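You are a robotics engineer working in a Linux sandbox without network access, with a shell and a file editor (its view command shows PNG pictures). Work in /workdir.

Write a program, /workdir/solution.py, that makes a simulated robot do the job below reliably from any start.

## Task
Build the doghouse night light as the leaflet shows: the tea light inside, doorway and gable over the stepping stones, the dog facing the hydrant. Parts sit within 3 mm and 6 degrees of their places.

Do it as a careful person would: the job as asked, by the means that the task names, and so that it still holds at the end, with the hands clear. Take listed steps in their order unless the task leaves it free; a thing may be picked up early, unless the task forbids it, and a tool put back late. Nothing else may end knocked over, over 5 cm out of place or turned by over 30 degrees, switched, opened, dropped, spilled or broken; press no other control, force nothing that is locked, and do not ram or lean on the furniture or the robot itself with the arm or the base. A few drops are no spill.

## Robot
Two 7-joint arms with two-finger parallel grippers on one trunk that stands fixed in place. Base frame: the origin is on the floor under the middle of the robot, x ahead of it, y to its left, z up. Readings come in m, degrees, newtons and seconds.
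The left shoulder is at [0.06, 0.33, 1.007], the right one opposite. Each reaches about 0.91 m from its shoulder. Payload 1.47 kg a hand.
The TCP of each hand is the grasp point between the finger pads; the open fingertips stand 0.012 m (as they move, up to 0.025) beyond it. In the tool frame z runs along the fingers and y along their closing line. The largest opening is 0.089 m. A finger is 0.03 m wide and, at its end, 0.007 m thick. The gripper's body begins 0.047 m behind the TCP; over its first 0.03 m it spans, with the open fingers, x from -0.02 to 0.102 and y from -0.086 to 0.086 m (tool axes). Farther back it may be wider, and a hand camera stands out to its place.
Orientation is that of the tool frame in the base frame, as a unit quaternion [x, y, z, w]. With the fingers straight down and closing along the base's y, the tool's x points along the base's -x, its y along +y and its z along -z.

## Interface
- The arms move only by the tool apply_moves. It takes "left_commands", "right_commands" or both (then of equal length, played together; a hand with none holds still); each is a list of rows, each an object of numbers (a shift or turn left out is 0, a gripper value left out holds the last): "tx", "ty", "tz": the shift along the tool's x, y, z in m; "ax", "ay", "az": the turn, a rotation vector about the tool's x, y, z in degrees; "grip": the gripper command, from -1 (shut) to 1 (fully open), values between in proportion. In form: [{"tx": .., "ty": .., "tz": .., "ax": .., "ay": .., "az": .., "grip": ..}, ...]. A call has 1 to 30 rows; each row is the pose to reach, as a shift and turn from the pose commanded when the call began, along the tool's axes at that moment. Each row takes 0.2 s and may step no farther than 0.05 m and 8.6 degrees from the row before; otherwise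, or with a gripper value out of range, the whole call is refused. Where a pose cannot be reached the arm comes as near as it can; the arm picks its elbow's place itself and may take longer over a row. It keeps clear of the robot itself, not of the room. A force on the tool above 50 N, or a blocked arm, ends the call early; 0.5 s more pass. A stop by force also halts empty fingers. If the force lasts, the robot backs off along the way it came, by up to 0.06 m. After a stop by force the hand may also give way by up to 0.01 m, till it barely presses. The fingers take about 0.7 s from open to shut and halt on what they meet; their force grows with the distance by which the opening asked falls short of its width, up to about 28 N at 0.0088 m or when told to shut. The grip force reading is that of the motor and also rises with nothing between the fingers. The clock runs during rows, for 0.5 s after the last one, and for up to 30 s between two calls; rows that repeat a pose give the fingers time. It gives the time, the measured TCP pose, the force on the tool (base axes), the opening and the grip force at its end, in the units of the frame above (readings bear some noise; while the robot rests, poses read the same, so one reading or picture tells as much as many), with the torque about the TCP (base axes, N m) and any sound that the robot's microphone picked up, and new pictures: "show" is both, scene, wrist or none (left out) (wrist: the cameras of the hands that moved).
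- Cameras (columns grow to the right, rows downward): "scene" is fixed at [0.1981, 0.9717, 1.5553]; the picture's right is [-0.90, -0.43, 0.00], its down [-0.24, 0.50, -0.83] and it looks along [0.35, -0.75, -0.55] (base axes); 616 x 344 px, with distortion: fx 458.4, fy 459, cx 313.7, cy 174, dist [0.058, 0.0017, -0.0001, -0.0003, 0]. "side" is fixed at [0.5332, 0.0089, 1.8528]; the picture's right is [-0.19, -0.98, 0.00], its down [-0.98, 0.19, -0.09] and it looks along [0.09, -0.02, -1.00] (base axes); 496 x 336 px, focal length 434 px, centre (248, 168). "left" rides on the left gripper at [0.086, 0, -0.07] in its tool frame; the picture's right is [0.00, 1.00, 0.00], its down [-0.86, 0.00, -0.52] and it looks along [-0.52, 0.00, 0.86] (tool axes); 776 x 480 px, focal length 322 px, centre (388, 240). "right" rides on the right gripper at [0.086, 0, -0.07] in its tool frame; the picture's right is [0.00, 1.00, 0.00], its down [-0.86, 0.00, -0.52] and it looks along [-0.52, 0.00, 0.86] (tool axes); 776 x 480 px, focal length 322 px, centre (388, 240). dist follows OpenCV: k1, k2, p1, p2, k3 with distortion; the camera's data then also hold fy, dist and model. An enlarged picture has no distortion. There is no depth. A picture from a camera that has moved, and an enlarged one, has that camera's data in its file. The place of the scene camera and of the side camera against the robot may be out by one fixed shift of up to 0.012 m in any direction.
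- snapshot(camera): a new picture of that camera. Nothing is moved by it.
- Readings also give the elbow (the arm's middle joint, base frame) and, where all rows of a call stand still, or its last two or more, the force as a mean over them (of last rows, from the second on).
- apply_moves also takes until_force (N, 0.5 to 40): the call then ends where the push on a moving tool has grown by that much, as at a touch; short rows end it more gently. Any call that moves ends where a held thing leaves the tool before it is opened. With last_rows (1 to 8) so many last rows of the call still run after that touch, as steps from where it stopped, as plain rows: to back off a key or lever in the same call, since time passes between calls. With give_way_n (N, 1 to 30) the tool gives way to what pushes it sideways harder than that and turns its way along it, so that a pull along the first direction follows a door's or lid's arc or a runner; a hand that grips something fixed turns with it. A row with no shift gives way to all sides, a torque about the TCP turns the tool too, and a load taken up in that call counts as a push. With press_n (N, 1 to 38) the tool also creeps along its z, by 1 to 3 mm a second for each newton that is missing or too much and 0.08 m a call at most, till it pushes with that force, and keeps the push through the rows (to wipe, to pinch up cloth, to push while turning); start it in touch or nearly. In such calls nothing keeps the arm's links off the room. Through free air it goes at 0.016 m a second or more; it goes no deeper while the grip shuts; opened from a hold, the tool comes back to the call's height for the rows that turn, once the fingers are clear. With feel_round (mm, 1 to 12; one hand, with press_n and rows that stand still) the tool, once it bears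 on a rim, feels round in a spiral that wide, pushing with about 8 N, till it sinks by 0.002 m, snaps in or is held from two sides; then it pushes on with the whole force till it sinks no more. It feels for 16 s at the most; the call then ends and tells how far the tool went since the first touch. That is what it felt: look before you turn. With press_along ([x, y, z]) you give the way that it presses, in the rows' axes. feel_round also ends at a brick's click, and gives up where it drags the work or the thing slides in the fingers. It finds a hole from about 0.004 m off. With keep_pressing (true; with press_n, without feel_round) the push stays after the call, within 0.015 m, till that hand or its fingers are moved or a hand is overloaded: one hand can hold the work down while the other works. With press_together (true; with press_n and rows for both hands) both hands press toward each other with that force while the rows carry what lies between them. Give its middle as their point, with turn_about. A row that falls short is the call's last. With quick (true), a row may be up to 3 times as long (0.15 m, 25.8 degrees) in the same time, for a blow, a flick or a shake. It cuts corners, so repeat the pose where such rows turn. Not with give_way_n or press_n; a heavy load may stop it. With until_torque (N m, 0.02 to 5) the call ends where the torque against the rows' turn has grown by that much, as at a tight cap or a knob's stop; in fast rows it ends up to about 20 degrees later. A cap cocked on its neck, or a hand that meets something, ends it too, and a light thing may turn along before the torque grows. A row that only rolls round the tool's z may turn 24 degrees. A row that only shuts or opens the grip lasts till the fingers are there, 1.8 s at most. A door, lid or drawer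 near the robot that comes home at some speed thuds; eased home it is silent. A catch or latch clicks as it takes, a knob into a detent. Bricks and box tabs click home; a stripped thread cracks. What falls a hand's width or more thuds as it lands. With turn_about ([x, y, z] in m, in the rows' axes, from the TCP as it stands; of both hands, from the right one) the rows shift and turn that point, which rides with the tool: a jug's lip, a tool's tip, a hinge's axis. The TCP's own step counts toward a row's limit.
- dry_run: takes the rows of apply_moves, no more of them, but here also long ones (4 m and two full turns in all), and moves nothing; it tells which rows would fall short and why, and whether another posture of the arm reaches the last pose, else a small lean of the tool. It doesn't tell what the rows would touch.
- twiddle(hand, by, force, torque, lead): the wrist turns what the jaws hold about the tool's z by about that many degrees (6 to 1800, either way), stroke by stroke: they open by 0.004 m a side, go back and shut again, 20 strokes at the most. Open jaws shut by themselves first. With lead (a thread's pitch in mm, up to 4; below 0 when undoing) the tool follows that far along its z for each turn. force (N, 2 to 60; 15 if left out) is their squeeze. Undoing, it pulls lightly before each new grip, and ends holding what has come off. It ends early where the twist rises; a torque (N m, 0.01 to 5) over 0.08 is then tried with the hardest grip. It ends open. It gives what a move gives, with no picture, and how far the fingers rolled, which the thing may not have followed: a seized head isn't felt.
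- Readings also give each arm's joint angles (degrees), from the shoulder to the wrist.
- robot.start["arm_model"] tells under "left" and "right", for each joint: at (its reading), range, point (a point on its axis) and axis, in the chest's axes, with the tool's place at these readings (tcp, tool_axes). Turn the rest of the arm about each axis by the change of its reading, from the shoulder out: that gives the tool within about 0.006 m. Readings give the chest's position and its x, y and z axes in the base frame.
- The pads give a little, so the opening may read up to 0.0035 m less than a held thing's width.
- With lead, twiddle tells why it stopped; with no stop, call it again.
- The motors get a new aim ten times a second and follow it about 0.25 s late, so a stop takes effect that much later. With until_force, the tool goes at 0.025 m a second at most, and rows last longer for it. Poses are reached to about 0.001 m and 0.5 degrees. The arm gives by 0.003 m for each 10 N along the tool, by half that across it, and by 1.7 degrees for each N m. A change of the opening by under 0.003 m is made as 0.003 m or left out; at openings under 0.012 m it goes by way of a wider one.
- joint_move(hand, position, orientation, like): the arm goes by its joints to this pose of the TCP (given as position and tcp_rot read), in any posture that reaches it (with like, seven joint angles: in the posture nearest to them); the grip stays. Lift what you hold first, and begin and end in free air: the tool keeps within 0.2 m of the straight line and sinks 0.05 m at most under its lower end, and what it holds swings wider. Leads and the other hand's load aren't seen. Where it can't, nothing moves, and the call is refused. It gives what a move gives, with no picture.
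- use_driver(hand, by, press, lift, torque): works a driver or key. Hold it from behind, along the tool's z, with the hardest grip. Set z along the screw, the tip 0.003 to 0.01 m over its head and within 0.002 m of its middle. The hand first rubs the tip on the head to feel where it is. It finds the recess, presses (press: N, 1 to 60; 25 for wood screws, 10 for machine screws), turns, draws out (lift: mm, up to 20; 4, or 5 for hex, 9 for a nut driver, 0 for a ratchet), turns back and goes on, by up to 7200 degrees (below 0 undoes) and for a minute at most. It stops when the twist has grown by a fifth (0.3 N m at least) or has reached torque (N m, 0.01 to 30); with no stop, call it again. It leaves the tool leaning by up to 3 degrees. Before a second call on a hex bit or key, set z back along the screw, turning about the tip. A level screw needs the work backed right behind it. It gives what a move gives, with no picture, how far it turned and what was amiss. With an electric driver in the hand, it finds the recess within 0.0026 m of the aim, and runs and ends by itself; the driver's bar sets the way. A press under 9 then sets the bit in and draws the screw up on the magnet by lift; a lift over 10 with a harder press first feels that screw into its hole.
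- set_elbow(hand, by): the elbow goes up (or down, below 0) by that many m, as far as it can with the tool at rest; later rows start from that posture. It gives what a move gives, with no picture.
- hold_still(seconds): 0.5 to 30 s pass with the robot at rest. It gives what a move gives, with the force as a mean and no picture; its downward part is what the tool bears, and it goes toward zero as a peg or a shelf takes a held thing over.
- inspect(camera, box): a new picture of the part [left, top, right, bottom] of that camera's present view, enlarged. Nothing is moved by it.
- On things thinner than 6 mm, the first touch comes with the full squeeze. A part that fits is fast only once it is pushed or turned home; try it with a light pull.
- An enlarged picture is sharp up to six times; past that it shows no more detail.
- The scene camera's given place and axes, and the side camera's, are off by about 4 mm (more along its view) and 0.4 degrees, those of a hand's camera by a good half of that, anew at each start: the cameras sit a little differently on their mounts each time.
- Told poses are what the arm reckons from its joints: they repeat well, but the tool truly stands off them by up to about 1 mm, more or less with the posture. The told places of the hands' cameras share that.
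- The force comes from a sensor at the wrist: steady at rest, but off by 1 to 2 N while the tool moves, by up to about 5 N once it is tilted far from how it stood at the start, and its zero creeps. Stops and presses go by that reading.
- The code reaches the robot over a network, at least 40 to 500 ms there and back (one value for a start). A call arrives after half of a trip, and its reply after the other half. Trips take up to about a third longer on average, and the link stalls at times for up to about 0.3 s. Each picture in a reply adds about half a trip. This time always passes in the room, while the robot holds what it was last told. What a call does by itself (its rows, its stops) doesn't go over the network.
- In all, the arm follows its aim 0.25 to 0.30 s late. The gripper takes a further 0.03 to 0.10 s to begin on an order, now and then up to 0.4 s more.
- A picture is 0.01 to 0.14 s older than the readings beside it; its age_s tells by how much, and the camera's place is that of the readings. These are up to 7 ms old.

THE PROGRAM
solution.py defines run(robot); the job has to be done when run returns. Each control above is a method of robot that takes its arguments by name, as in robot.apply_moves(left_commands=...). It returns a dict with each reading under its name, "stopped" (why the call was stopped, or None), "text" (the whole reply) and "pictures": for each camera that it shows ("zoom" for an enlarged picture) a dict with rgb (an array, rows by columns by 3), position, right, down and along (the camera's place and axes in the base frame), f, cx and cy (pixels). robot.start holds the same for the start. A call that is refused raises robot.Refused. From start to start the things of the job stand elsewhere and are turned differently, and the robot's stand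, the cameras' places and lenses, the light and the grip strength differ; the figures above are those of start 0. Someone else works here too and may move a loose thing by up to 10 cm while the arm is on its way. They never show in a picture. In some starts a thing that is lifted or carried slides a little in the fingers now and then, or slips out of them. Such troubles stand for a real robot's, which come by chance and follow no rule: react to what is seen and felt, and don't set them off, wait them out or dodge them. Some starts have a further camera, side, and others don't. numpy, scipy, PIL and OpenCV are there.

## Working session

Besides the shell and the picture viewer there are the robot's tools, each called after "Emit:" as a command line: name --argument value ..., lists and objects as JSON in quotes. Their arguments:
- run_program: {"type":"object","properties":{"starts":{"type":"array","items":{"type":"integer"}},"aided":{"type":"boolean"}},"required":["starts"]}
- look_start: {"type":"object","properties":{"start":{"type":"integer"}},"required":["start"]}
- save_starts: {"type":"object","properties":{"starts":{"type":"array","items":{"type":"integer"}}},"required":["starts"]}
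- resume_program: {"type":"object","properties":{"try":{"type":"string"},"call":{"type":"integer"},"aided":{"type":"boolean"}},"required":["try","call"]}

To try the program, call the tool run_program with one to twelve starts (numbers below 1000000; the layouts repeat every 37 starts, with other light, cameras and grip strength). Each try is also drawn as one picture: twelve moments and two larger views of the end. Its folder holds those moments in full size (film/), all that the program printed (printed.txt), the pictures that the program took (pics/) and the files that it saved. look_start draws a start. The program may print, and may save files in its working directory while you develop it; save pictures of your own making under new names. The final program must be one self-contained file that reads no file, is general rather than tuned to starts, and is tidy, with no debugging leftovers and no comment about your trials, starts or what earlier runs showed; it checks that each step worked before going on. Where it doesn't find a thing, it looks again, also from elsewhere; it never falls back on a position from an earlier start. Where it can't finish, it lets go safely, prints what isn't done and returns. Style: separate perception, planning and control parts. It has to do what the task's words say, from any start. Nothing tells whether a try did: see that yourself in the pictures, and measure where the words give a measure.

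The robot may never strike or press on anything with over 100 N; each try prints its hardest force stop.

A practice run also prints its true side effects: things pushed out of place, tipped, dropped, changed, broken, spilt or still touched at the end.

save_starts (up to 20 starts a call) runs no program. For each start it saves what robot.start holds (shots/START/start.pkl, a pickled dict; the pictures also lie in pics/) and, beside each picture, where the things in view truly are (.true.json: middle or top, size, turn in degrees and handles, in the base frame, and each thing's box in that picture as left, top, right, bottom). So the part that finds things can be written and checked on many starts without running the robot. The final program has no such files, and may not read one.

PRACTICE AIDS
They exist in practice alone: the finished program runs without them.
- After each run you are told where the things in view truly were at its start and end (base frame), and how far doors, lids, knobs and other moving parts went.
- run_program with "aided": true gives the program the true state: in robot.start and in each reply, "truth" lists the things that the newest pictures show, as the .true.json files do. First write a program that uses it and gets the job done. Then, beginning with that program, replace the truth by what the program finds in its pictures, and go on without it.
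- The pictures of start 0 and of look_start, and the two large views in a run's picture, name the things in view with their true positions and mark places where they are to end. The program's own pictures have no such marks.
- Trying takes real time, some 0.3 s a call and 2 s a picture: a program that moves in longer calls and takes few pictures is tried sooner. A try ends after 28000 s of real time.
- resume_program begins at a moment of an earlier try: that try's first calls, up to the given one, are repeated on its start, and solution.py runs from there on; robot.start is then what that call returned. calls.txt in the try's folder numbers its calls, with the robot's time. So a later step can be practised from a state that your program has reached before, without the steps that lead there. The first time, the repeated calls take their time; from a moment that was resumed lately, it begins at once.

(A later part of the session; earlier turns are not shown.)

Emit:
run_program --starts '[8,10,17,18,20,21,22,23]'

```text
start 8: the program ran to its end; ended at 2371 s after 885 calls; force stops 0; side effects: none; picture: runs/016_start8/film.png
truly, at the start (base frame, m): house post middle [0.695, -0.19, 0.794], turned -90.0 degrees; house post middle [0.695, -0.24, 0.794], turned -90.0 degrees; house post middle [0.695, -0.29, 0.794], turned -90.0 degrees; house post middle [0.695, -0.34, 0.794], turned -90.0 degrees; fence post middle [0.555, -0.439, 0.776], turned -63.0 degrees; fence post middle [0.73, -0.414, 0.776], turned 21.0 degrees; window wall middle [0.69, 0.155, 0.785], turned -90.0 degrees; window wall middle [0.69, 0.25, 0.785], turned -90.0 degrees; window wall middle [0.69, 0.345, 0.785], turned -90.0 degrees; doorway wall middle [0.605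, 0.155, 0.785], turned -90.0 degrees; picket fence middle [0.605, 0.25, 0.77], turned -90.0 degrees; picket fence middle [0.605, 0.345, 0.77], turned -90.0 degrees; picket fence middle [0.515, 0.155, 0.77], turned -90.0 degrees; wooden dog middle [0.746, 0.255, 0.764], turned -150.0 degrees; bone sign middle [0.515, 0.345, 0.772], turned -90.0 degrees; doghouse roof middle [0.482, -0.248, 0.781], turned 167.0 degrees
truly, at the end (base frame, m): house post middle [0.635, 0.045, 0.797], turned -90.0 degrees; house post middle [0.56, 0.045, 0.797], turned -90.0 degrees; house post middle [0.635, -0.03, 0.797], turned -180.0 degrees; house post middle [0.56, -0.03, 0.797], turned -89.0 degrees; fence post middle [0.635, -0.105, 0.782], turned 0.0 degrees; fence post middle [0.56, -0.105, 0.782], turned -90.0 degrees; window wall middle [0.635, 0.008, 0.803], turned -90.0 degrees; window wall middle [0.598, 0.045, 0.803], turned 180.0 degrees; window wall middle [0.598, -0.03, 0.803], turned -1.0 degrees; doorway wall middle [0.56, 0.008, 0.803], turned -90.0 degrees; picket fence middle [0.56, -0.068, 0.788], turned -90.0 degrees; picket fence middle [0.598, -0.105, 0.788], turned 180.0 degrees; picket fence middle [0.636, -0.067, 0.788], turned -90.0 degrees; wooden dog middle [0.525, -0.057, 0.784], turned -90.0 degrees; bone sign middle [0.599, 0.007, 0.894], turned -90.0 degrees; doghouse roof middle [0.598, 0.007, 0.86], turned 90.0 degrees
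Setback: the right arm was stopped on its way: stopped in row 14 (right hand): the held thing left the tool; the commanded pose is now the measured one
Setback: the right arm was stopped on its way: stopped in row 5 (right hand): the held thing left the tool; the commanded pose is now the measured one
Setback: it slipped out of the jaws
Setback: the left arm was stopped on its way: stopped in row 5 (left hand): the held thing left the tool; the commanded pose is now the measured one
Setback: the left arm was stopped on its way: the held thing left the tool (practice)
Setback: it does not sit right
Setback: the right arm was stopped on its way: stopped in row 28 (right hand): the held thing left the tool; the commanded pose is now the measured one
Setback: it slipped out of the jaws
Setback: the left arm was stopped on its way: the held thing left the tool (practice)
Setback: it slipped out of the jaws
Setback: it does not sit right
Setback: something is not where it was
The doghouse is built.
robot time 2371s, 885 calls

start 10: the program ran to its end; ended at 1489 s after 588 calls; force stops 0; side effects: none; picture: runs/016_start10/film.png
truly, at the start (base frame, m): house post middle [0.695, -0.14, 0.794], turned -90.0 degrees; house post middle [0.695, -0.19, 0.794], turned -90.0 degrees; house post middle [0.695, -0.24, 0.794], turned -90.0 degrees; house post middle [0.695, -0.29, 0.794], turned -90.0 degrees; fence post middle [0.716, -0.447, 0.765], turned 68.0 degrees; fence post middle [0.79, -0.315, 0.765], turned 167.0 degrees; window wall middle [0.69, 0.205, 0.785], turned -90.0 degrees; window wall middle [0.69, 0.3, 0.785], turned -90.0 degrees; window wall middle [0.69, 0.395, 0.785], turned -90.0 degrees; doorway wall middle [0.605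, 0.205, 0.785], turned -90.0 degrees; picket fence middle [0.605, 0.3, 0.77], turned -90.0 degrees; picket fence middle [0.605, 0.395, 0.77], turned -90.0 degrees; picket fence middle [0.515, 0.205, 0.77], turned -90.0 degrees; wooden dog middle [0.707, 0.472, 0.764], turned -21.0 degrees; bone sign middle [0.515, 0.395, 0.772], turned -90.0 degrees; doghouse roof middle [0.573, -0.19, 0.781], turned -122.0 degrees
truly, at the end (base frame, m): house post middle [0.635, 0.095, 0.797], turned -90.0 degrees; house post middle [0.56, 0.095, 0.797], turned -90.0 degrees; house post middle [0.636, 0.02, 0.797], turned -90.0 degrees; house post middle [0.56, 0.02, 0.797], turned -90.0 degrees; fence post middle [0.635, -0.055, 0.782], turned 89.0 degrees; fence post middle [0.56, -0.055, 0.782], turned -179.0 degrees; window wall middle [0.636, 0.058, 0.804], turned -90.0 degrees; window wall middle [0.597, 0.095, 0.803], turned -180.0 degrees; window wall middle [0.598, 0.02, 0.803], turned 180.0 degrees; doorway wall middle [0.56, 0.058, 0.803], turned -91.0 degrees; picket fence middle [0.636, -0.017, 0.788], turned -90.0 degrees; picket fence middle [0.598, -0.055, 0.788], turned 179.0 degrees; picket fence middle [0.56, -0.017, 0.788], turned -90.0 degrees; wooden dog middle [0.525, -0.008, 0.784], turned -90.0 degrees; bone sign middle [0.599, 0.057, 0.894], turned -90.0 degrees; doghouse roof middle [0.599, 0.057, 0.86], turned -89.0 degrees
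Setback: the left arm was stopped on its way: the held thing left the tool (practice)
Setback: the right arm was stopped on its way: the held thing left the tool (practice)
Setback: the right arm was stopped on its way: the held thing left the tool (practice)
Setback: it slipped out of the jaws
Setback: it slipped out of the jaws
The doghouse is built.
robot time 1488s, 588 calls

start 17: the program ran to its end; ended at 3050 s after 1094 calls; force stops 0; side effects: none; picture: runs/016_start17/film.png
truly, at the start (base frame, m): house post middle [0.695, -0.14, 0.794], turned -90.0 degrees; house post middle [0.695, -0.19, 0.794], turned -90.0 degrees; house post middle [0.695, -0.24, 0.794], turned -90.0 degrees; house post middle [0.695, -0.29, 0.794], turned -90.0 degrees; fence post middle [0.58, -0.201, 0.776], turned -103.0 degrees; fence post middle [0.76, -0.316, 0.765], turned -113.0 degrees; window wall middle [0.69, 0.205, 0.785], turned -90.0 degrees; window wall middle [0.69, 0.3, 0.785], turned -90.0 degrees; window wall middle [0.69, 0.395, 0.785], turned -90.0 degrees; doorway wall middle [0.605, 0.205, 0.785], turned -90.0 degrees; picket fence middle [0.605, 0.3, 0.77], turned -90.0 degrees; picket fence middle [0.605, 0.395, 0.77], turned -90.0 degrees; picket fence middle [0.515, 0.205, 0.77], turned -90.0 degrees; wooden dog middle [0.79, 0.288, 0.764], turned -98.0 degrees; bone sign middle [0.515, 0.395, 0.772], turned -90.0 degrees; doghouse roof middle [0.487, -0.205, 0.781], turned -102.0 degrees
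truly, at the end (base frame, m): house post middle [0.635, 0.095, 0.797], turned -89.0 degrees; house post middle [0.56, 0.095, 0.797], turned -89.0 degrees; house post middle [0.635, 0.02, 0.797], turned -91.0 degrees; house post middle [0.56, 0.02, 0.797], turned -90.0 degrees; fence post middle [0.561, -0.055, 0.782], turned -89.0 degrees; fence post middle [0.635, -0.055, 0.782], turned -91.0 degrees; window wall middle [0.636, 0.058, 0.803], turned -145.0 degrees; window wall middle [0.597, 0.095, 0.803], turned -180.0 degrees; window wall middle [0.598, 0.02, 0.803], turned 90.0 degrees; doorway wall middle [0.56, 0.057, 0.803], turned -90.0 degrees; picket fence middle [0.56, -0.017, 0.788], turned -89.0 degrees; picket fence middle [0.598, -0.055, 0.788], turned 179.0 degrees; picket fence middle [0.636, -0.018, 0.788], turned -90.0 degrees; wooden dog middle [0.525, -0.008, 0.784], turned -90.0 degrees; bone sign middle [0.598, 0.057, 0.894], turned -90.0 degrees; doghouse roof middle [0.598, 0.057, 0.86], turned -89.0 degrees
Setback: the right arm was stopped on its way: the held thing left the tool (practice)
Setback: the left arm was stopped on its way: the held thing left the tool (practice)
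Setback: it slipped out of the jaws
Setback: it slipped out of the jaws
Setback: it slipped out of the jaws
Setback: stopped in row 7 (left hand): the held thing left the tool; the commanded pose is now the measured one
Setback: it does not go in
Setback: the left arm was stopped on its way: stopped in row 9 (left hand): the held thing left the tool; the commanded pose is now the measured one
Setback: the jaws did not close on it
Setback: no room for the fingers with this hold
The doghouse is built.
robot time 3050s, 1094 calls

start 18: the program ran to its end; ended at 1125 s after 332 calls; force stops 0; side effects: none; picture: runs/016_start18/film.png
truly, at the start (base frame, m): house post middle [0.745, -0.19, 0.794], turned -90.0 degrees; house post middle [0.745, -0.24, 0.794], turned -90.0 degrees; house post middle [0.745, -0.29, 0.794], turned -90.0 degrees; house post middle [0.745, -0.34, 0.794], turned -90.0 degrees; fence post middle [0.551, -0.396, 0.776], turned -174.0 degrees; fence post middle [0.793, -0.459, 0.765], turned 10.0 degrees; window wall middle [0.74, 0.155, 0.785], turned -90.0 degrees; window wall middle [0.74, 0.25, 0.785], turned -90.0 degrees; window wall middle [0.74, 0.345, 0.785], turned -90.0 degrees; doorway wall middle [0.655, 0.155, 0.785], turned -90.0 degrees; picket fence middle [0.655, 0.25, 0.77], turned -90.0 degrees; picket fence middle [0.655, 0.345, 0.77], turned -90.0 degrees; picket fence middle [0.565, 0.155, 0.77], turned -90.0 degrees; wooden dog middle [0.49, 0.237, 0.775], turned -133.0 degrees; bone sign middle [0.565, 0.345, 0.772], turned -90.0 degrees; doghouse roof middle [0.571, -0.209, 0.781], turned 175.0 degrees
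truly, at the end (base frame, m): house post middle [0.685, 0.045, 0.797], turned -90.0 degrees; house post middle [0.61, 0.045, 0.797], turned -90.0 degrees; house post middle [0.685, -0.03, 0.797], turned -90.0 degrees; house post middle [0.61, -0.03, 0.797], turned -90.0 degrees; fence post middle [0.551, -0.396, 0.776], turned -174.0 degrees; fence post middle [0.793, -0.459, 0.765], turned 10.0 degrees; window wall middle [0.685, 0.007, 0.803], turned -90.0 degrees; window wall middle [0.664, 0.203, 0.783], turned 180.0 degrees; window wall middle [0.648, 0.045, 0.803], turned 180.0 degrees; doorway wall middle [0.654, 0.155, 0.786], turned -90.0 degrees; picket fence middle [0.655, 0.25, 0.77], turned -90.0 degrees; picket fence middle [0.655, 0.345, 0.77], turned -90.0 degrees; picket fence middle [0.565, 0.155, 0.77], turned -90.0 degrees; wooden dog middle [0.49, 0.237, 0.775], turned -133.0 degrees; bone sign middle [0.565, 0.345, 0.772], turned -90.0 degrees; doghouse roof middle [0.571, -0.209, 0.781], turned 175.0 degrees
Setback: the left arm was stopped on its way: the held thing left the tool (practice)
Setback: the left arm was stopped on its way: the held thing left the tool (practice)
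Setback: it slipped out of the jaws
Setback: no window wall can be brought to its place
Setback: no window wall can be brought to its place
Setback: no window wall can be brought to its place
Setback: no window wall can be brought to its place
Setback: no window wall can be brought to its place
Not in place: window wall, doorway wall, fence post, fence post, picket fence, picket fence, picket fence, roof, bone sign, tree, dog, hydrant
robot time 1125s, 332 calls

start 20: the program ran to its end; ended at 1230 s after 407 calls; force stops 0; side effects: none; picture: runs/016_start20/film.png
truly, at the start (base frame, m): house post middle [0.695, -0.14, 0.794], turned -90.0 degrees; house post middle [0.695, -0.19, 0.794], turned -90.0 degrees; house post middle [0.695, -0.24, 0.794], turned -90.0 degrees; house post middle [0.695, -0.29, 0.794], turned -90.0 degrees; fence post middle [0.698, -0.042, 0.776], turned -154.0 degrees; fence post middle [0.727, -0.449, 0.765], turned 61.0 degrees; window wall middle [0.69, 0.205, 0.785], turned -90.0 degrees; window wall middle [0.69, 0.3, 0.785], turned -90.0 degrees; window wall middle [0.69, 0.395, 0.785], turned -90.0 degrees; doorway wall middle [0.605, 0.205, 0.785], turned -90.0 degrees; picket fence middle [0.605, 0.3, 0.77], turned -90.0 degrees; picket fence middle [0.605, 0.395, 0.77], turned -90.0 degrees; picket fence middle [0.515, 0.205, 0.77], turned -90.0 degrees; wooden dog middle [0.417, 0.279, 0.764], turned 158.0 degrees; bone sign middle [0.515, 0.395, 0.772], turned -90.0 degrees; doghouse roof middle [0.783, -0.317, 0.772], turned -172.0 degrees
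truly, at the end (base frame, m): house post middle [0.635, 0.095, 0.797], turned -89.0 degrees; house post middle [0.56, 0.095, 0.797], turned -90.0 degrees; house post middle [0.635, 0.02, 0.797], turned -90.0 degrees; house post middle [0.56, 0.02, 0.797], turned -90.0 degrees; fence post middle [0.635, -0.055, 0.782], turned -180.0 degrees; fence post middle [0.56, -0.055, 0.782], turned -89.0 degrees; window wall middle [0.635, 0.057, 0.803], turned -89.0 degrees; window wall middle [0.597, 0.095, 0.803], turned 179.0 degrees; window wall middle [0.598, 0.02, 0.803], turned 180.0 degrees; doorway wall middle [0.56, 0.058, 0.803], turned -90.0 degrees; picket fence middle [0.56, -0.017, 0.788], turned -91.0 degrees; picket fence middle [0.597, -0.055, 0.788], turned 179.0 degrees; picket fence middle [0.635, -0.017, 0.788], turned -91.0 degrees; wooden dog middle [0.417, 0.279, 0.764], turned 158.0 degrees; bone sign middle [0.515, 0.395, 0.772], turned -90.0 degrees; doghouse roof middle [0.783, -0.317, 0.772], turned -172.0 degrees
Setback: it slipped out of the jaws
Setback: the right arm was stopped on its way: the held thing left the tool (practice)
Setback: no roof can be brought to its place
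Setback: no roof can be brought to its place
Setback: no roof can be brought to its place
Setback: no roof can be brought to its place
Setback: no roof can be brought to its place
Not in place: roof, bone sign, tree, dog, hydrant
robot time 1230s, 407 calls

start 21: the program ran to its end; ended at 1974 s after 689 calls; force stops 0; side effects: none; picture: runs/016_start21/film.png
truly, at the start (base frame, m): house post middle [0.695, -0.04, 0.794], turned -90.0 degrees; house post middle [0.695, -0.09, 0.794], turned -90.0 degrees; house post middle [0.695, -0.14, 0.794], turned -90.0 degrees; house post middle [0.695, -0.19, 0.794], turned -90.0 degrees; fence post middle [0.484, -0.253, 0.776], turned 78.0 degrees; fence post middle [0.504, -0.144, 0.776], turned -147.0 degrees; window wall middle [0.69, 0.305, 0.785], turned -90.0 degrees; window wall middle [0.69, 0.4, 0.785], turned -90.0 degrees; window wall middle [0.69, 0.495, 0.785], turned -90.0 degrees; doorway wall middle [0.605, 0.305, 0.785], turned -90.0 degrees; picket fence middle [0.605, 0.4, 0.77], turned -90.0 degrees; picket fence middle [0.605, 0.495, 0.77], turned -90.0 degrees; picket fence middle [0.515, 0.305, 0.77], turned -90.0 degrees; wooden dog middle [0.447, 0.473, 0.775], turned 124.0 degrees; bone sign middle [0.515, 0.495, 0.772], turned -90.0 degrees; doghouse roof middle [0.597, -0.076, 0.781], turned -18.0 degrees
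truly, at the end (base frame, m): house post middle [0.635, 0.195, 0.797], turned -91.0 degrees; house post middle [0.56, 0.195, 0.797], turned -90.0 degrees; house post middle [0.56, 0.12, 0.797], turned -90.0 degrees; house post middle [0.635, 0.12, 0.797], turned 0.0 degrees; fence post middle [0.56, 0.045, 0.782], turned 90.0 degrees; fence post middle [0.635, 0.045, 0.782], turned -90.0 degrees; window wall middle [0.635, 0.158, 0.803], turned -90.0 degrees; window wall middle [0.598, 0.195, 0.804], turned 0.0 degrees; window wall middle [0.597, 0.12, 0.803], turned -180.0 degrees; doorway wall middle [0.56, 0.157, 0.803], turned -90.0 degrees; picket fence middle [0.635, 0.082, 0.788], turned -90.0 degrees; picket fence middle [0.598, 0.045, 0.788], turned 180.0 degrees; picket fence middle [0.56, 0.082, 0.788], turned -90.0 degrees; wooden dog middle [0.525, 0.093, 0.784], turned -89.0 degrees; bone sign middle [0.598, 0.159, 0.894], turned -90.0 degrees; doghouse roof middle [0.598, 0.159, 0.86], turned 90.0 degrees
Setback: the left arm was stopped on its way: the held thing left the tool (practice)
Setback: the left arm was stopped on its way: the held thing left the tool (practice)
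Setback: the jaws did not close on it
Setback: the jaws did not close on it
Setback: the left arm was stopped on its way: the held thing left the tool (practice)
Setback: it slipped out of the jaws
Setback: it slipped out of the jaws
The doghouse is built.
robot time 1974s, 689 calls

start 22: the program ran to its end; ended at 1718 s after 662 calls; force stops 0; side effects: none; picture: runs/016_start22/film.png
truly, at the start (base frame, m): house post middle [0.695, -0.14, 0.794], turned -90.0 degrees; house post middle [0.695, -0.19, 0.794], turned -90.0 degrees; house post middle [0.695, -0.24, 0.794], turned -90.0 degrees; house post middle [0.695, -0.29, 0.794], turned -90.0 degrees; fence post middle [0.775, -0.351, 0.765], turned 165.0 degrees; fence post middle [0.56, -0.332, 0.776], turned 179.0 degrees; window wall middle [0.69, 0.205, 0.785], turned -90.0 degrees; window wall middle [0.69, 0.3, 0.785], turned -90.0 degrees; window wall middle [0.69, 0.395, 0.785], turned -90.0 degrees; doorway wall middle [0.605, 0.205, 0.785], turned -90.0 degrees; picket fence middle [0.605, 0.3, 0.77], turned -90.0 degrees; picket fence middle [0.605, 0.395, 0.77], turned -90.0 degrees; picket fence middle [0.515, 0.205, 0.77], turned -90.0 degrees; wooden dog middle [0.457, 0.257, 0.775], turned 64.0 degrees; bone sign middle [0.515, 0.395, 0.772], turned -90.0 degrees; doghouse roof middle [0.56, -0.164, 0.781], turned 19.0 degrees
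truly, at the end (base frame, m): house post middle [0.635, 0.095, 0.797], turned -90.0 degrees; house post middle [0.56, 0.095, 0.797], turned -90.0 degrees; house post middle [0.635, 0.02, 0.797], turned -91.0 degrees; house post middle [0.56, 0.019, 0.797], turned -91.0 degrees; fence post middle [0.56, -0.056, 0.782], turned -90.0 degrees; fence post middle [0.635, -0.056, 0.782], turned -179.0 degrees; window wall middle [0.635, 0.058, 0.803], turned -90.0 degrees; window wall middle [0.598, 0.095, 0.803], turned 0.0 degrees; window wall middle [0.597, 0.02, 0.803], turned -180.0 degrees; doorway wall middle [0.56, 0.057, 0.803], turned -90.0 degrees; picket fence middle [0.56, -0.019, 0.788], turned -90.0 degrees; picket fence middle [0.597, -0.056, 0.788], turned 0.0 degrees; picket fence middle [0.635, -0.018, 0.788], turned -90.0 degrees; wooden dog middle [0.525, -0.008, 0.784], turned -90.0 degrees; bone sign middle [0.597, 0.057, 0.894], turned -90.0 degrees; doghouse roof middle [0.597, 0.057, 0.86], turned 90.0 degrees
Setback: it slipped out of the jaws
Setback: it does not go in
Setback: it slipped out of the jaws
Setback: the right arm was stopped on its way: the held thing left the tool (practice)
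Setback: the right arm was stopped on its way: the held thing left the tool (practice)
The doghouse is built.
robot time 1718s, 662 calls

start 23: the program ran to its end; ended at 1508 s after 585 calls; force stops 0; side effects: none; picture: runs/016_start23/film.png
truly, at the start (base frame, m): house post middle [0.695, -0.14, 0.794], turned -90.0 degrees; house post middle [0.695, -0.19, 0.794], turned -90.0 degrees; house post middle [0.695, -0.24, 0.794], turned -90.0 degrees; house post middle [0.695, -0.29, 0.794], turned -90.0 degrees; fence post middle [0.601, -0.191, 0.776], turned 16.0 degrees; fence post middle [0.779, -0.275, 0.765], turned -174.0 degrees; window wall middle [0.69, 0.205, 0.785], turned -90.0 degrees; window wall middle [0.69, 0.3, 0.785], turned -90.0 degrees; window wall middle [0.69, 0.395, 0.785], turned -90.0 degrees; doorway wall middle [0.605, 0.205, 0.785], turned -90.0 degrees; picket fence middle [0.605, 0.3, 0.77], turned -90.0 degrees; picket fence middle [0.605, 0.395, 0.77], turned -90.0 degrees; picket fence middle [0.515, 0.205, 0.77], turned -90.0 degrees; wooden dog middle [0.75, 0.174, 0.764], turned 167.0 degrees; bone sign middle [0.515, 0.395, 0.772], turned -90.0 degrees; doghouse roof middle [0.465, -0.186, 0.781], turned 105.0 degrees
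truly, at the end (base frame, m): house post middle [0.636, 0.095, 0.797], turned -90.0 degrees; house post middle [0.56, 0.095, 0.797], turned -90.0 degrees; house post middle [0.635, 0.02, 0.797], turned -89.0 degrees; house post middle [0.56, 0.02, 0.797], turned -91.0 degrees; fence post middle [0.636, -0.055, 0.782], turned 0.0 degrees; fence post middle [0.56, -0.055, 0.782], turned -179.0 degrees; window wall middle [0.635, 0.057, 0.803], turned -90.0 degrees; window wall middle [0.598, 0.095, 0.804], turned 0.0 degrees; window wall middle [0.598, 0.02, 0.803], turned 180.0 degrees; doorway wall middle [0.56, 0.058, 0.803], turned -90.0 degrees; picket fence middle [0.56, -0.018, 0.788], turned -90.0 degrees; picket fence middle [0.599, -0.055, 0.788], turned 179.0 degrees; picket fence middle [0.636, -0.018, 0.788], turned -90.0 degrees; wooden dog middle [0.525, -0.008, 0.784], turned -90.0 degrees; bone sign middle [0.599, 0.058, 0.894], turned 90.0 degrees; doghouse roof middle [0.598, 0.058, 0.86], turned 90.0 degrees
Setback: it slipped out of the jaws
Setback: the left arm was stopped on its way: the held thing left the tool (practice)
Setback: the left arm was stopped on its way: the held thing left the tool (practice)
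Setback: the right arm was stopped on its way: the held thing left the tool (practice)
Setback: the left arm was stopped on its way: the held thing left the tool (practice)
The doghouse is built.
robot time 1508s, 585 calls
```

```bash
cd /workdir && ls && wc -l src/*.py && ls runs | tail -12
```

```text
data
dev.py
ed.py
final.py
lg.sh
lib0.py
mk.sh
mos.py
pics
replay.py
runs
shots
solution.py
src
src_bak1
src_bak2
src_bak3
start0
stitch.py
sv.py
tmp
tools.py
    94 src/a_geom.py
   177 src/b_shape.py
   273 src/c_kit.py
   204 src/d_fit.py
   363 src/e_find.py
   280 src/e_scene.py
    54 src/explore.py
   131 src/f_robot.py
   170 src/g_motion.py
   336 src/h_plan.py
   256 src/i_arm.py
   363 src/j_build.py
    54 src/kin.py
   118 src/z_dev.py
    20 src/z_drop.py
  2893 total
015_start14
015_start17
015_start7
015_start8
016_start10
016_start17
016_start18
016_start20
016_start21
016_start22
016_start23
016_start8
```

```bash
cd /workdir && cat src/h_plan.py
```

```text
# ======================================================================
# Planning: grips, and the way of a part to its seat
# ======================================================================

STAND_OFF = 45 * MM
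HOVER = 10 * MM
DETOUR = 4.0
ROOM = 1.3 * MM
SKIM = 0.8 * MM  # by so much the fingers may come nearer to what lies below them


@dataclass(eq=False)
class Grip:
    """The tool's pose in the frame of a part, and the width between the jaws."""
    tool: np.ndarray
    width: float


class Approach:
    """One attitude of the hand at a site of a part; its grips differ in where the pads lie."""

    def __init__(self, kind, site, side, lean):
        self.part, self.site, self.width = Body(kind.shape, np.eye(4)), site, site.width * MM
        axis, ahead = side * site.axis, Y if site.axis is Z else -Z
        self.attitude = turn(axis, lean) @ pose(rotation=np.column_stack([np.cross(axis, ahead), axis, ahead]))
        self.tool = moved(self.attitude, site.patch.mean(0) * MM) @ shift(z=-15 * MM)

    def grips(self):
        """Tool poses and their flaws, best first. A good grip covers much of the patch, well inside the pads."""
        corners = self.site.patch @ self.attitude[:3, :3]
        sides = corners[[4, 2, 1]] - corners[0]
        counts = np.clip(np.ceil(1.5 * np.linalg.norm(sides, axis=1)), 1, 24).astype(int)
        x, y, z = (corners[0] + (np.indices(counts).reshape(3, -1).T + 0.5) / counts @ sides).T
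        steps = np.ptp(x) // 6 + 4
        bite, middle = (a.reshape(-1, 1) for a in np.meshgrid(np.r_[2.4, 3.4, 4.4, 6:45:2],
                                                               x.mean() + 3 * np.arange(-steps, steps + 1)))
        behind, inside = corners[:, 2].min() + bite - z, 14.5 - np.abs(x - middle)
        inset = np.minimum(np.minimum(behind, inside), 0.7 * (behind + inside - 1.5)) * (behind < 22)
        good = inset.max(1) > 2
        bite, middle, inset = bite[good, 0], middle[good, 0], inset[good]
        share = (inset > 0) / (inset > 0).sum(1, keepdims=True)
        spread = np.sqrt(np.abs(share @ (x * x + z * z) - (share @ x) ** 2 - (share @ z) ** 2))
        balance = self.part.shape.middle @ self.attitude[:3, 0] / MM
        flaws = (self.site.flaw + 12 / (spread + 0.5) + (7 / inset.max(1)) ** 2 + bite / 60
                 + np.abs(share @ x - middle) / 8 + np.abs(middle - balance) / 25)
        tools = np.tile(np.eye(4), (len(flaws), 1, 1))
        tools[:, :3, 3] = np.column_stack([middle, np.full(len(bite), y.mean()), corners[:, 2].min() + bite]) * MM
        order = np.argsort(flaws)
        return self.attitude @ tools[order] @ shift(z=-fingertip(self.width)), flaws[order]

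    def fits(self, tool):
        """Whether the hand can come to a grip without meeting the part elsewhere."""
        return not any(collides(Body(hand_shape(self.width + extra * MM), tool @ shift(z=-back * MM)), [self.part], 0.0)
                       for extra, back in ((1.2, 0), (8, 15), (8, 30)))


@functools.lru_cache(maxsize=None)
def approaches(kind):
    return [Approach(kind, site, side, lean) for site in kind.sites for side in (1, -1)
            for lean in range(-165, 181, 15)]


def unhindered(tools, width, obstacles):
    """A quick test of many tool poses: whether the hand's tips and corners keep off the obstacles."""
    hands = hand_shape(width), hand_shape(width + 8 * MM)
    points = np.vstack([p for hand in hands for p in (hand.corners, hand.probes[hand.probes[:, 2] > 0.008][::2])])
    obstacles = [o for o in obstacles if o.distance(tools[:1, :3, 3])[0] < 0.2]
    left = np.arange(len(tools))
    for batch in np.array_split(points[np.argsort(-points[:, 2])], 6):
        for obstacle in obstacles:
            placed = batch @ tools[left, :3, :3].transpose(0, 2, 1) + tools[left, None, :3, 3] + SKIM * Z
            left = left[~obstacle.touches(placed, ROOM).any(1)]
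    return np.isin(np.arange(len(tools)), left)


def finger_room(tool, width, depth, obstacles, margin=ROOM):
    """The opening with which the hand can come to a part, and go off with or without it; or None."""
    tool = moved(tool, SKIM * Z)
    if any(collides(Body(hand_shape(width), moved(tool, rise * Z)), obstacles, margin)
           for rise in np.arange(0, depth + HOVER, 12 * MM)):
        return None
    for opening in width + np.array((14, 8)) * MM:
        if not any(collides(Body(hand_shape(opening), tool @ shift(z=-back)), obstacles, margin + 0.04 * back)
                   for back in np.linspace(0, STAND_OFF, 4)):
            return opening
    return None


def release_room(tool, width, depth, obstacles):
    """How far above its place a part has to be let go for the fingers' sake, and their opening; or None."""
    for short in np.arange(0, min(0.7 * depth or 0.012, 0.02), 1.5 * MM):
        opening = finger_room(moved(tool, short * Z), width, depth - short, obstacles, margin=0.0)
        if opening:
            return short, opening
    return None


def postures_at(arm, tool, depth, obstacles):
    """The arm's postures at a part, standing off from it and hovering with it; None if one is out of reach."""
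    q, met = arm.chain.solve([tool])
    others, also = arm.chain.solve([tool @ shift(z=-STAND_OFF), moved(tool, (depth + HOVER + 0.01) * Z)], near=q[0])
    q = np.vstack([q, others])
    clear = links_clear(arm, q, obstacles) & arms_clear(arm, q, arm.partner.home_q[None], 0.02)
    return q if met.all() and also.all() and clear.all() else None


@dataclass
class Transfer:
    """An arm takes a part with a grip and brings it to a seat, in one of the turns in which it fits.

    manner: the arm and the approach. postures: those of the arm at both ends.
    """
    arm: object
    part: Part
    grip: Grip
    seat: Seat
    symmetry: np.ndarray
    cost: float
    manner: tuple = None
    postures: list = None


class Planner:
    """Finds the next transfer that brings one part nearer to a seat."""

    def __init__(self, scene, arms, part, ignored=()):
        self.scene, self.arms, self.part = scene, arms, part
        self.obstacles = scene.obstacles(part, *ignored)
        self.others = scene.placed(part, *ignored)
        self.approaches = approaches(part.kind)
        self.reach = functools.lru_cache(maxsize=None)(self._reach)
        self.open_grips = functools.lru_cache(maxsize=None)(self._open_grips)
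        self.room = functools.lru_cache(maxsize=None)(self._room)

    def toward(self, goal):
        """Straight to the goal if one grip suits both ends; else by way of a rack, or of a place on the mat."""
        here = self.scene.seat_of(self.part)
        if self.is_pinned(here) or not self.is_free(goal):
            return None
        direct = self.transfer(here, goal)
        if (direct and direct.cost < 12) or not self.can_take(here):
            return direct
        racks = [(rack, onward.cost + DETOUR) for rack in self.free_racks()[:4]
                 for onward in [self.transfer(rack, goal)] if onward]
        routes = [(first.cost + rest, first) for rack, rest in racks for first in [self.transfer(here, rack)] if first]
        routes += [(direct.cost, direct)] if direct else []
        if all(cost > 45 for cost, _ in routes):
            routes += self.by_the_mat(here, [(goal, 0.0), *racks])
        return min(routes, key=lambda route: route[0], default=(0, None))[1]

    def aside(self, apart=0.09):
        """A transfer that takes the part out of the way, to where it is easy to take."""
        here = self.scene.seat_of(self.part)
        if self.is_pinned(here) or not self.can_take(here):
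            return None
        places = itertools.chain(self.free_racks(), self.resting_places(apart=apart))
        options = itertools.islice(filter(None, (self.transfer(here, place) for place in places)), 6)
        return min(options, key=lambda transfer: transfer.cost - 10 * (transfer.seat.depth > 0), default=None)

    def refuges(self, grip):
        """Yields transfers that put down a part that is already held with this grip."""
        for place in itertools.chain(self.free_racks(), self.resting_places()):
            for symmetry in self.part.kind.symmetries if place.depth else [np.eye(4)]:
                tool = place.T @ symmetry @ grip.tool
                if (postures_at(self.arms[0], tool, place.depth, self.obstacles) is not None
                        and release_room(moved(tool, -2 * MM * Z), grip.width, place.depth, self.obstacles)):
                    yield Transfer(self.arms[0], self.part, grip, place, symmetry, 0.0)
                    break

    def by_the_mat(self, here, ends):
        routes = []
        for place in self.resting_places():
            first = self.transfer(here, place)
            if first:
                routes += [(first.cost + DETOUR + onward.cost + rest, first) for end, rest in ends
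                           for onward in [self.transfer(place, end)] if onward]
            if len({route[1].seat for route in routes}) > 3:
                break
        return routes

    def free_racks(self):
        racks = [s for s in self.scene.racks if s.kind is self.part.kind and not s.engages(self.part.T)]
        return sorted(filter(self.is_free, racks), key=lambda seat: gap(seat.T, self.part.T)[0])

    def is_free(self, seat):
        """Whether nothing is in the way into a seat, but for what the leaflet puts there first."""
        steps = self.scene.seats
        footing = self.scene.built_in(steps[:steps.index(seat)]) if seat in steps else []
        others = [other for other in self.others if other not in footing]
        return not any(collides(Body(self.part.shape, moved(seat.T, rise * Z)), others, MM)
                       for rise in np.arange(0, seat.depth + HOVER, 0.01))

    def is_pinned(self, here):
        """Whether another part is over this one, or is held up by it."""
        built = [other for other in self.others if other in self.scene.built.values()]
        if self.part.kind in POSTS and here.depth and collides(self.part, built, 1.5 * MM):
            return True
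        return any(collides(Body(self.part.shape, moved(here.T, rise * Z)), self.others, -1.5 * MM)
                   for rise in np.arange(0.006, 0.03, 0.006))

    def can_serve(self, seat):
        """Whether the part could be put into a seat at all."""
        return self.is_free(seat) and self.can_take(seat)

    def can_take(self, here):
        costs = np.min([self.reach(arm, here, 0)[0] for arm in self.arms], 0)
        return any(self.grip_for(a, [(here, 0)]) for a in np.argsort(costs) if np.isfinite(costs[a]))

    def free_spots(self, apart=0.0):
        """Yields spots of the mat or table with room for the part, well within reach, roomiest first."""
        radius, tray = self.part.shape.radius, self.scene.tray
        spots = np.vstack([self.scene.grid((-135, 105), (-445, 375), [MAT_TOP], 15),
                           self.scene.grid((165, 210), (-445, 375), [TABLE_TOP], 15)])
        room = np.min([o.distance(spots + 0.012 * Z) for o in self.obstacles if o not in (tray, self.scene.table)], 0)
        room = np.minimum(room, tray.shape.piece_distances(carry(inverse(tray.T), spots + 0.012 * Z))[:, 2:].min(1))
        distance = np.linalg.norm(spots - self.part.middle, axis=1)
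        reach = np.min([np.linalg.norm((spots - arm.chain.shoulder)[:, :2], axis=1) for arm in self.arms], 0)
        merit = np.minimum(room - radius, 0.03) - 0.03 * distance - 0.15 * np.abs(reach - 0.54)
        merit[(room < 0.8 * radius) | (distance < apart)] = -np.inf
        for _ in range(6):
            if np.isfinite(merit.max()):
                spot = spots[merit.argmax()]
                merit[np.linalg.norm(spots - spot, axis=1) < 0.07] = -np.inf
                yield spot

    def resting_places(self, apart=0.0, as_it_is=False):
        """Yields seats on free spots, with the part tipped onto the nearest of the sides that it rests on."""
        shape, tray, R = self.part.shape, self.scene.tray, self.part.T[:3, :3]
        ups = [R[2]] if as_it_is else sorted(self.part.kind.ups, key=lambda up: -R[2] @ up - (up is Z))[:2]
        for up, spot in itertools.product(ups, list(self.free_spots(apart))):
            for yaw in (0, 90, -90, 45, -45, 135, -135, 180):
                place = posed(shape, ((turn(Z, yaw) @ align(R @ up, Z))[:3, :3] @ R)[None], spot)[0]
                place[2, 3] = spot[2] - (shape.corners @ place[2, :3]).min()
                if not collides(Body(shape, moved(place, 2 * MM * Z)), self.obstacles, MM):
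                    yield Seat(self.part.kind, tray, inverse(tray.T) @ place, 0.0)

    def transfer(self, source, target):
        """The cheapest transfer from one seat to another, or None."""
        options, symmetries = [], self.part.kind.symmetries if target.depth else [np.eye(4)]
        for arm in self.arms:
            taking, taking_q = self.reach(arm, source, 0)
            for k in range(len(symmetries) if np.isfinite(taking).any() else 0):
                leaving, leaving_q = self.reach(arm, target, k)
                cost = taking + leaving + 0.3 * (travel_cost(arm.q, taking_q) + travel_cost(taking_q, leaving_q))
                options += [(cost[a] + 3 * self.part.failures[arm, a], arm, a, k)
                            for a in np.flatnonzero(np.isfinite(cost))]
        best = None
        for cost, arm, a, k in sorted(options, key=lambda option: option[0] + self.approaches[option[2]].grips[1][0]):
            found = self.grip_for(a, [(source, 0), (target, k)], best.cost - cost - 0.3 if best else np.inf)
            if found:
                grip, flaw = found
                ends = [(source.T, source.depth), (target.T @ symmetries[k], target.depth)]
                postures = [postures_at(arm, T @ grip.tool, depth, self.obstacles) for T, depth in ends]
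                if all(q is not None for q in postures):
                    best = Transfer(arm, self.part, grip, target, symmetries[k], cost + flaw, (arm, a), postures)
        return best

    def grip_for(self, a, ends, limit=np.inf):
        """The best grip of an approach that has room at all ends (seat and symmetry), and its flaw; or None."""
        approach = self.approaches[a]
        tools, flaws = approach.grips
        left = flaws < limit
        for seat, k in ends:
            if left.any():
                left &= self.open_grips(seat, k, a)
        for _ in range(5):
            if not left.any():
                break
            i = left.argmax()
            if all(self.room(seat, k, a, i) for seat, k in ends) and approach.fits(tools[i]):
                return Grip(tools[i], approach.width), flaws[i]
            left &= np.linalg.norm(tools[:, :3, 3] - tools[i, :3, 3], axis=1) > 6.5 * MM
        return None

    def _reach(self, arm, seat, k):
        """For each approach to the part in a seat: its cost to the arm (infinite if out of reach) and its posture."""
        tools = seat.T @ self.part.kind.symmetries[k] @ np.array([a.tool for a in self.approaches])
        lean, slant = np.degrees(np.arccos(np.clip(-tools[:, 2, 2], -1, 1))), np.abs(tools[:, 2, 1])
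        cost, q = np.full(len(tools), np.inf), np.zeros((len(tools), 7))
        steep = np.flatnonzero((lean < 80) & (slant < 0.8))
        if len(steep):
            q[steep], met = arm.chain.solve(tools[steep])
            cost[steep[met]] = (strain(q) + (lean / 35) ** 2 + 4 * slant)[steep[met]]
        return cost, q

    def _open_grips(self, seat, k, a):
        approach = self.approaches[a]
        return unhindered(seat.T @ self.part.kind.symmetries[k] @ approach.grips[0], approach.width, self.obstacles)

    def _room(self, seat, k, a, i):
        tool = seat.T @ self.part.kind.symmetries[k] @ self.approaches[a].grips[0][i]
        return finger_room(tool, self.approaches[a].width, seat.depth, self.obstacles)


def next_transfer(scene, arms, seat):
    """The next transfer that serves to fill a seat, or None. What has fallen on or by the plate has to go first."""
    for stray in scene.strays():
        planner = Planner(scene, arms, stray)
        transfer = ((stray.kind is seat.kind and planner.toward(seat)) or planner.aside()
                    or clearing_transfer(scene, arms, stray, Planner.aside, scene.seats))
        if transfer:
            return transfer
    planners = [Planner(scene, arms, part) for part in scene.loose() if part.kind is seat.kind]
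    options = list(filter(None, (planner.toward(seat) for planner in planners)))
    if options:
        return min(options, key=lambda transfer: transfer.cost + 100 * (transfer.seat is not seat))
    later = scene.seats[scene.seats.index(seat):]
    remedies = itertools.chain(
        (clearing_transfer(scene, arms, p.part, lambda other: other.toward(seat), later, seat) for p in planners),
        (p.aside(apart=0.03) for p in planners if p.can_serve(seat)),
        (clearing_transfer(scene, arms, p.part, lambda other: other.can_serve(seat) and other.aside(), later, seat)
         for p in planners))
    return next(filter(None, remedies), None)


def clearing_transfer(scene, arms, part, wish, steps, seat=None, levels=3):
    """A transfer of something that keeps the planner for a part from fulfilling a wish, or None.

    Loose parts may be moved and, if that is not enough, the parts of these steps, the latest first.
    """
    places = np.array([part.middle, seat.T[:3, 3] if seat else part.middle])
    loose = sorted(scene.loose(), key=lambda other: -other.distance(places).min())
    in_way = [other for other in scene.built_in(steps) + loose
              if other is not part and other.distance(places).min() < 0.1]
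    if not (levels and in_way and wish(Planner(scene, arms, part, in_way))):
        return None
    for other in list(in_way):
        if wish(Planner(scene, arms, part, [o for o in in_way if o is not other])):
            in_way.remove(other)
    transfers = itertools.chain(
        (Planner(scene, arms, other).aside() for other in in_way[::-1]),
        (clearing_transfer(scene, arms, other, Planner.aside, steps, None, levels - 1) for other in in_way[::-1]))
    return next(filter(None, transfers), None)
```

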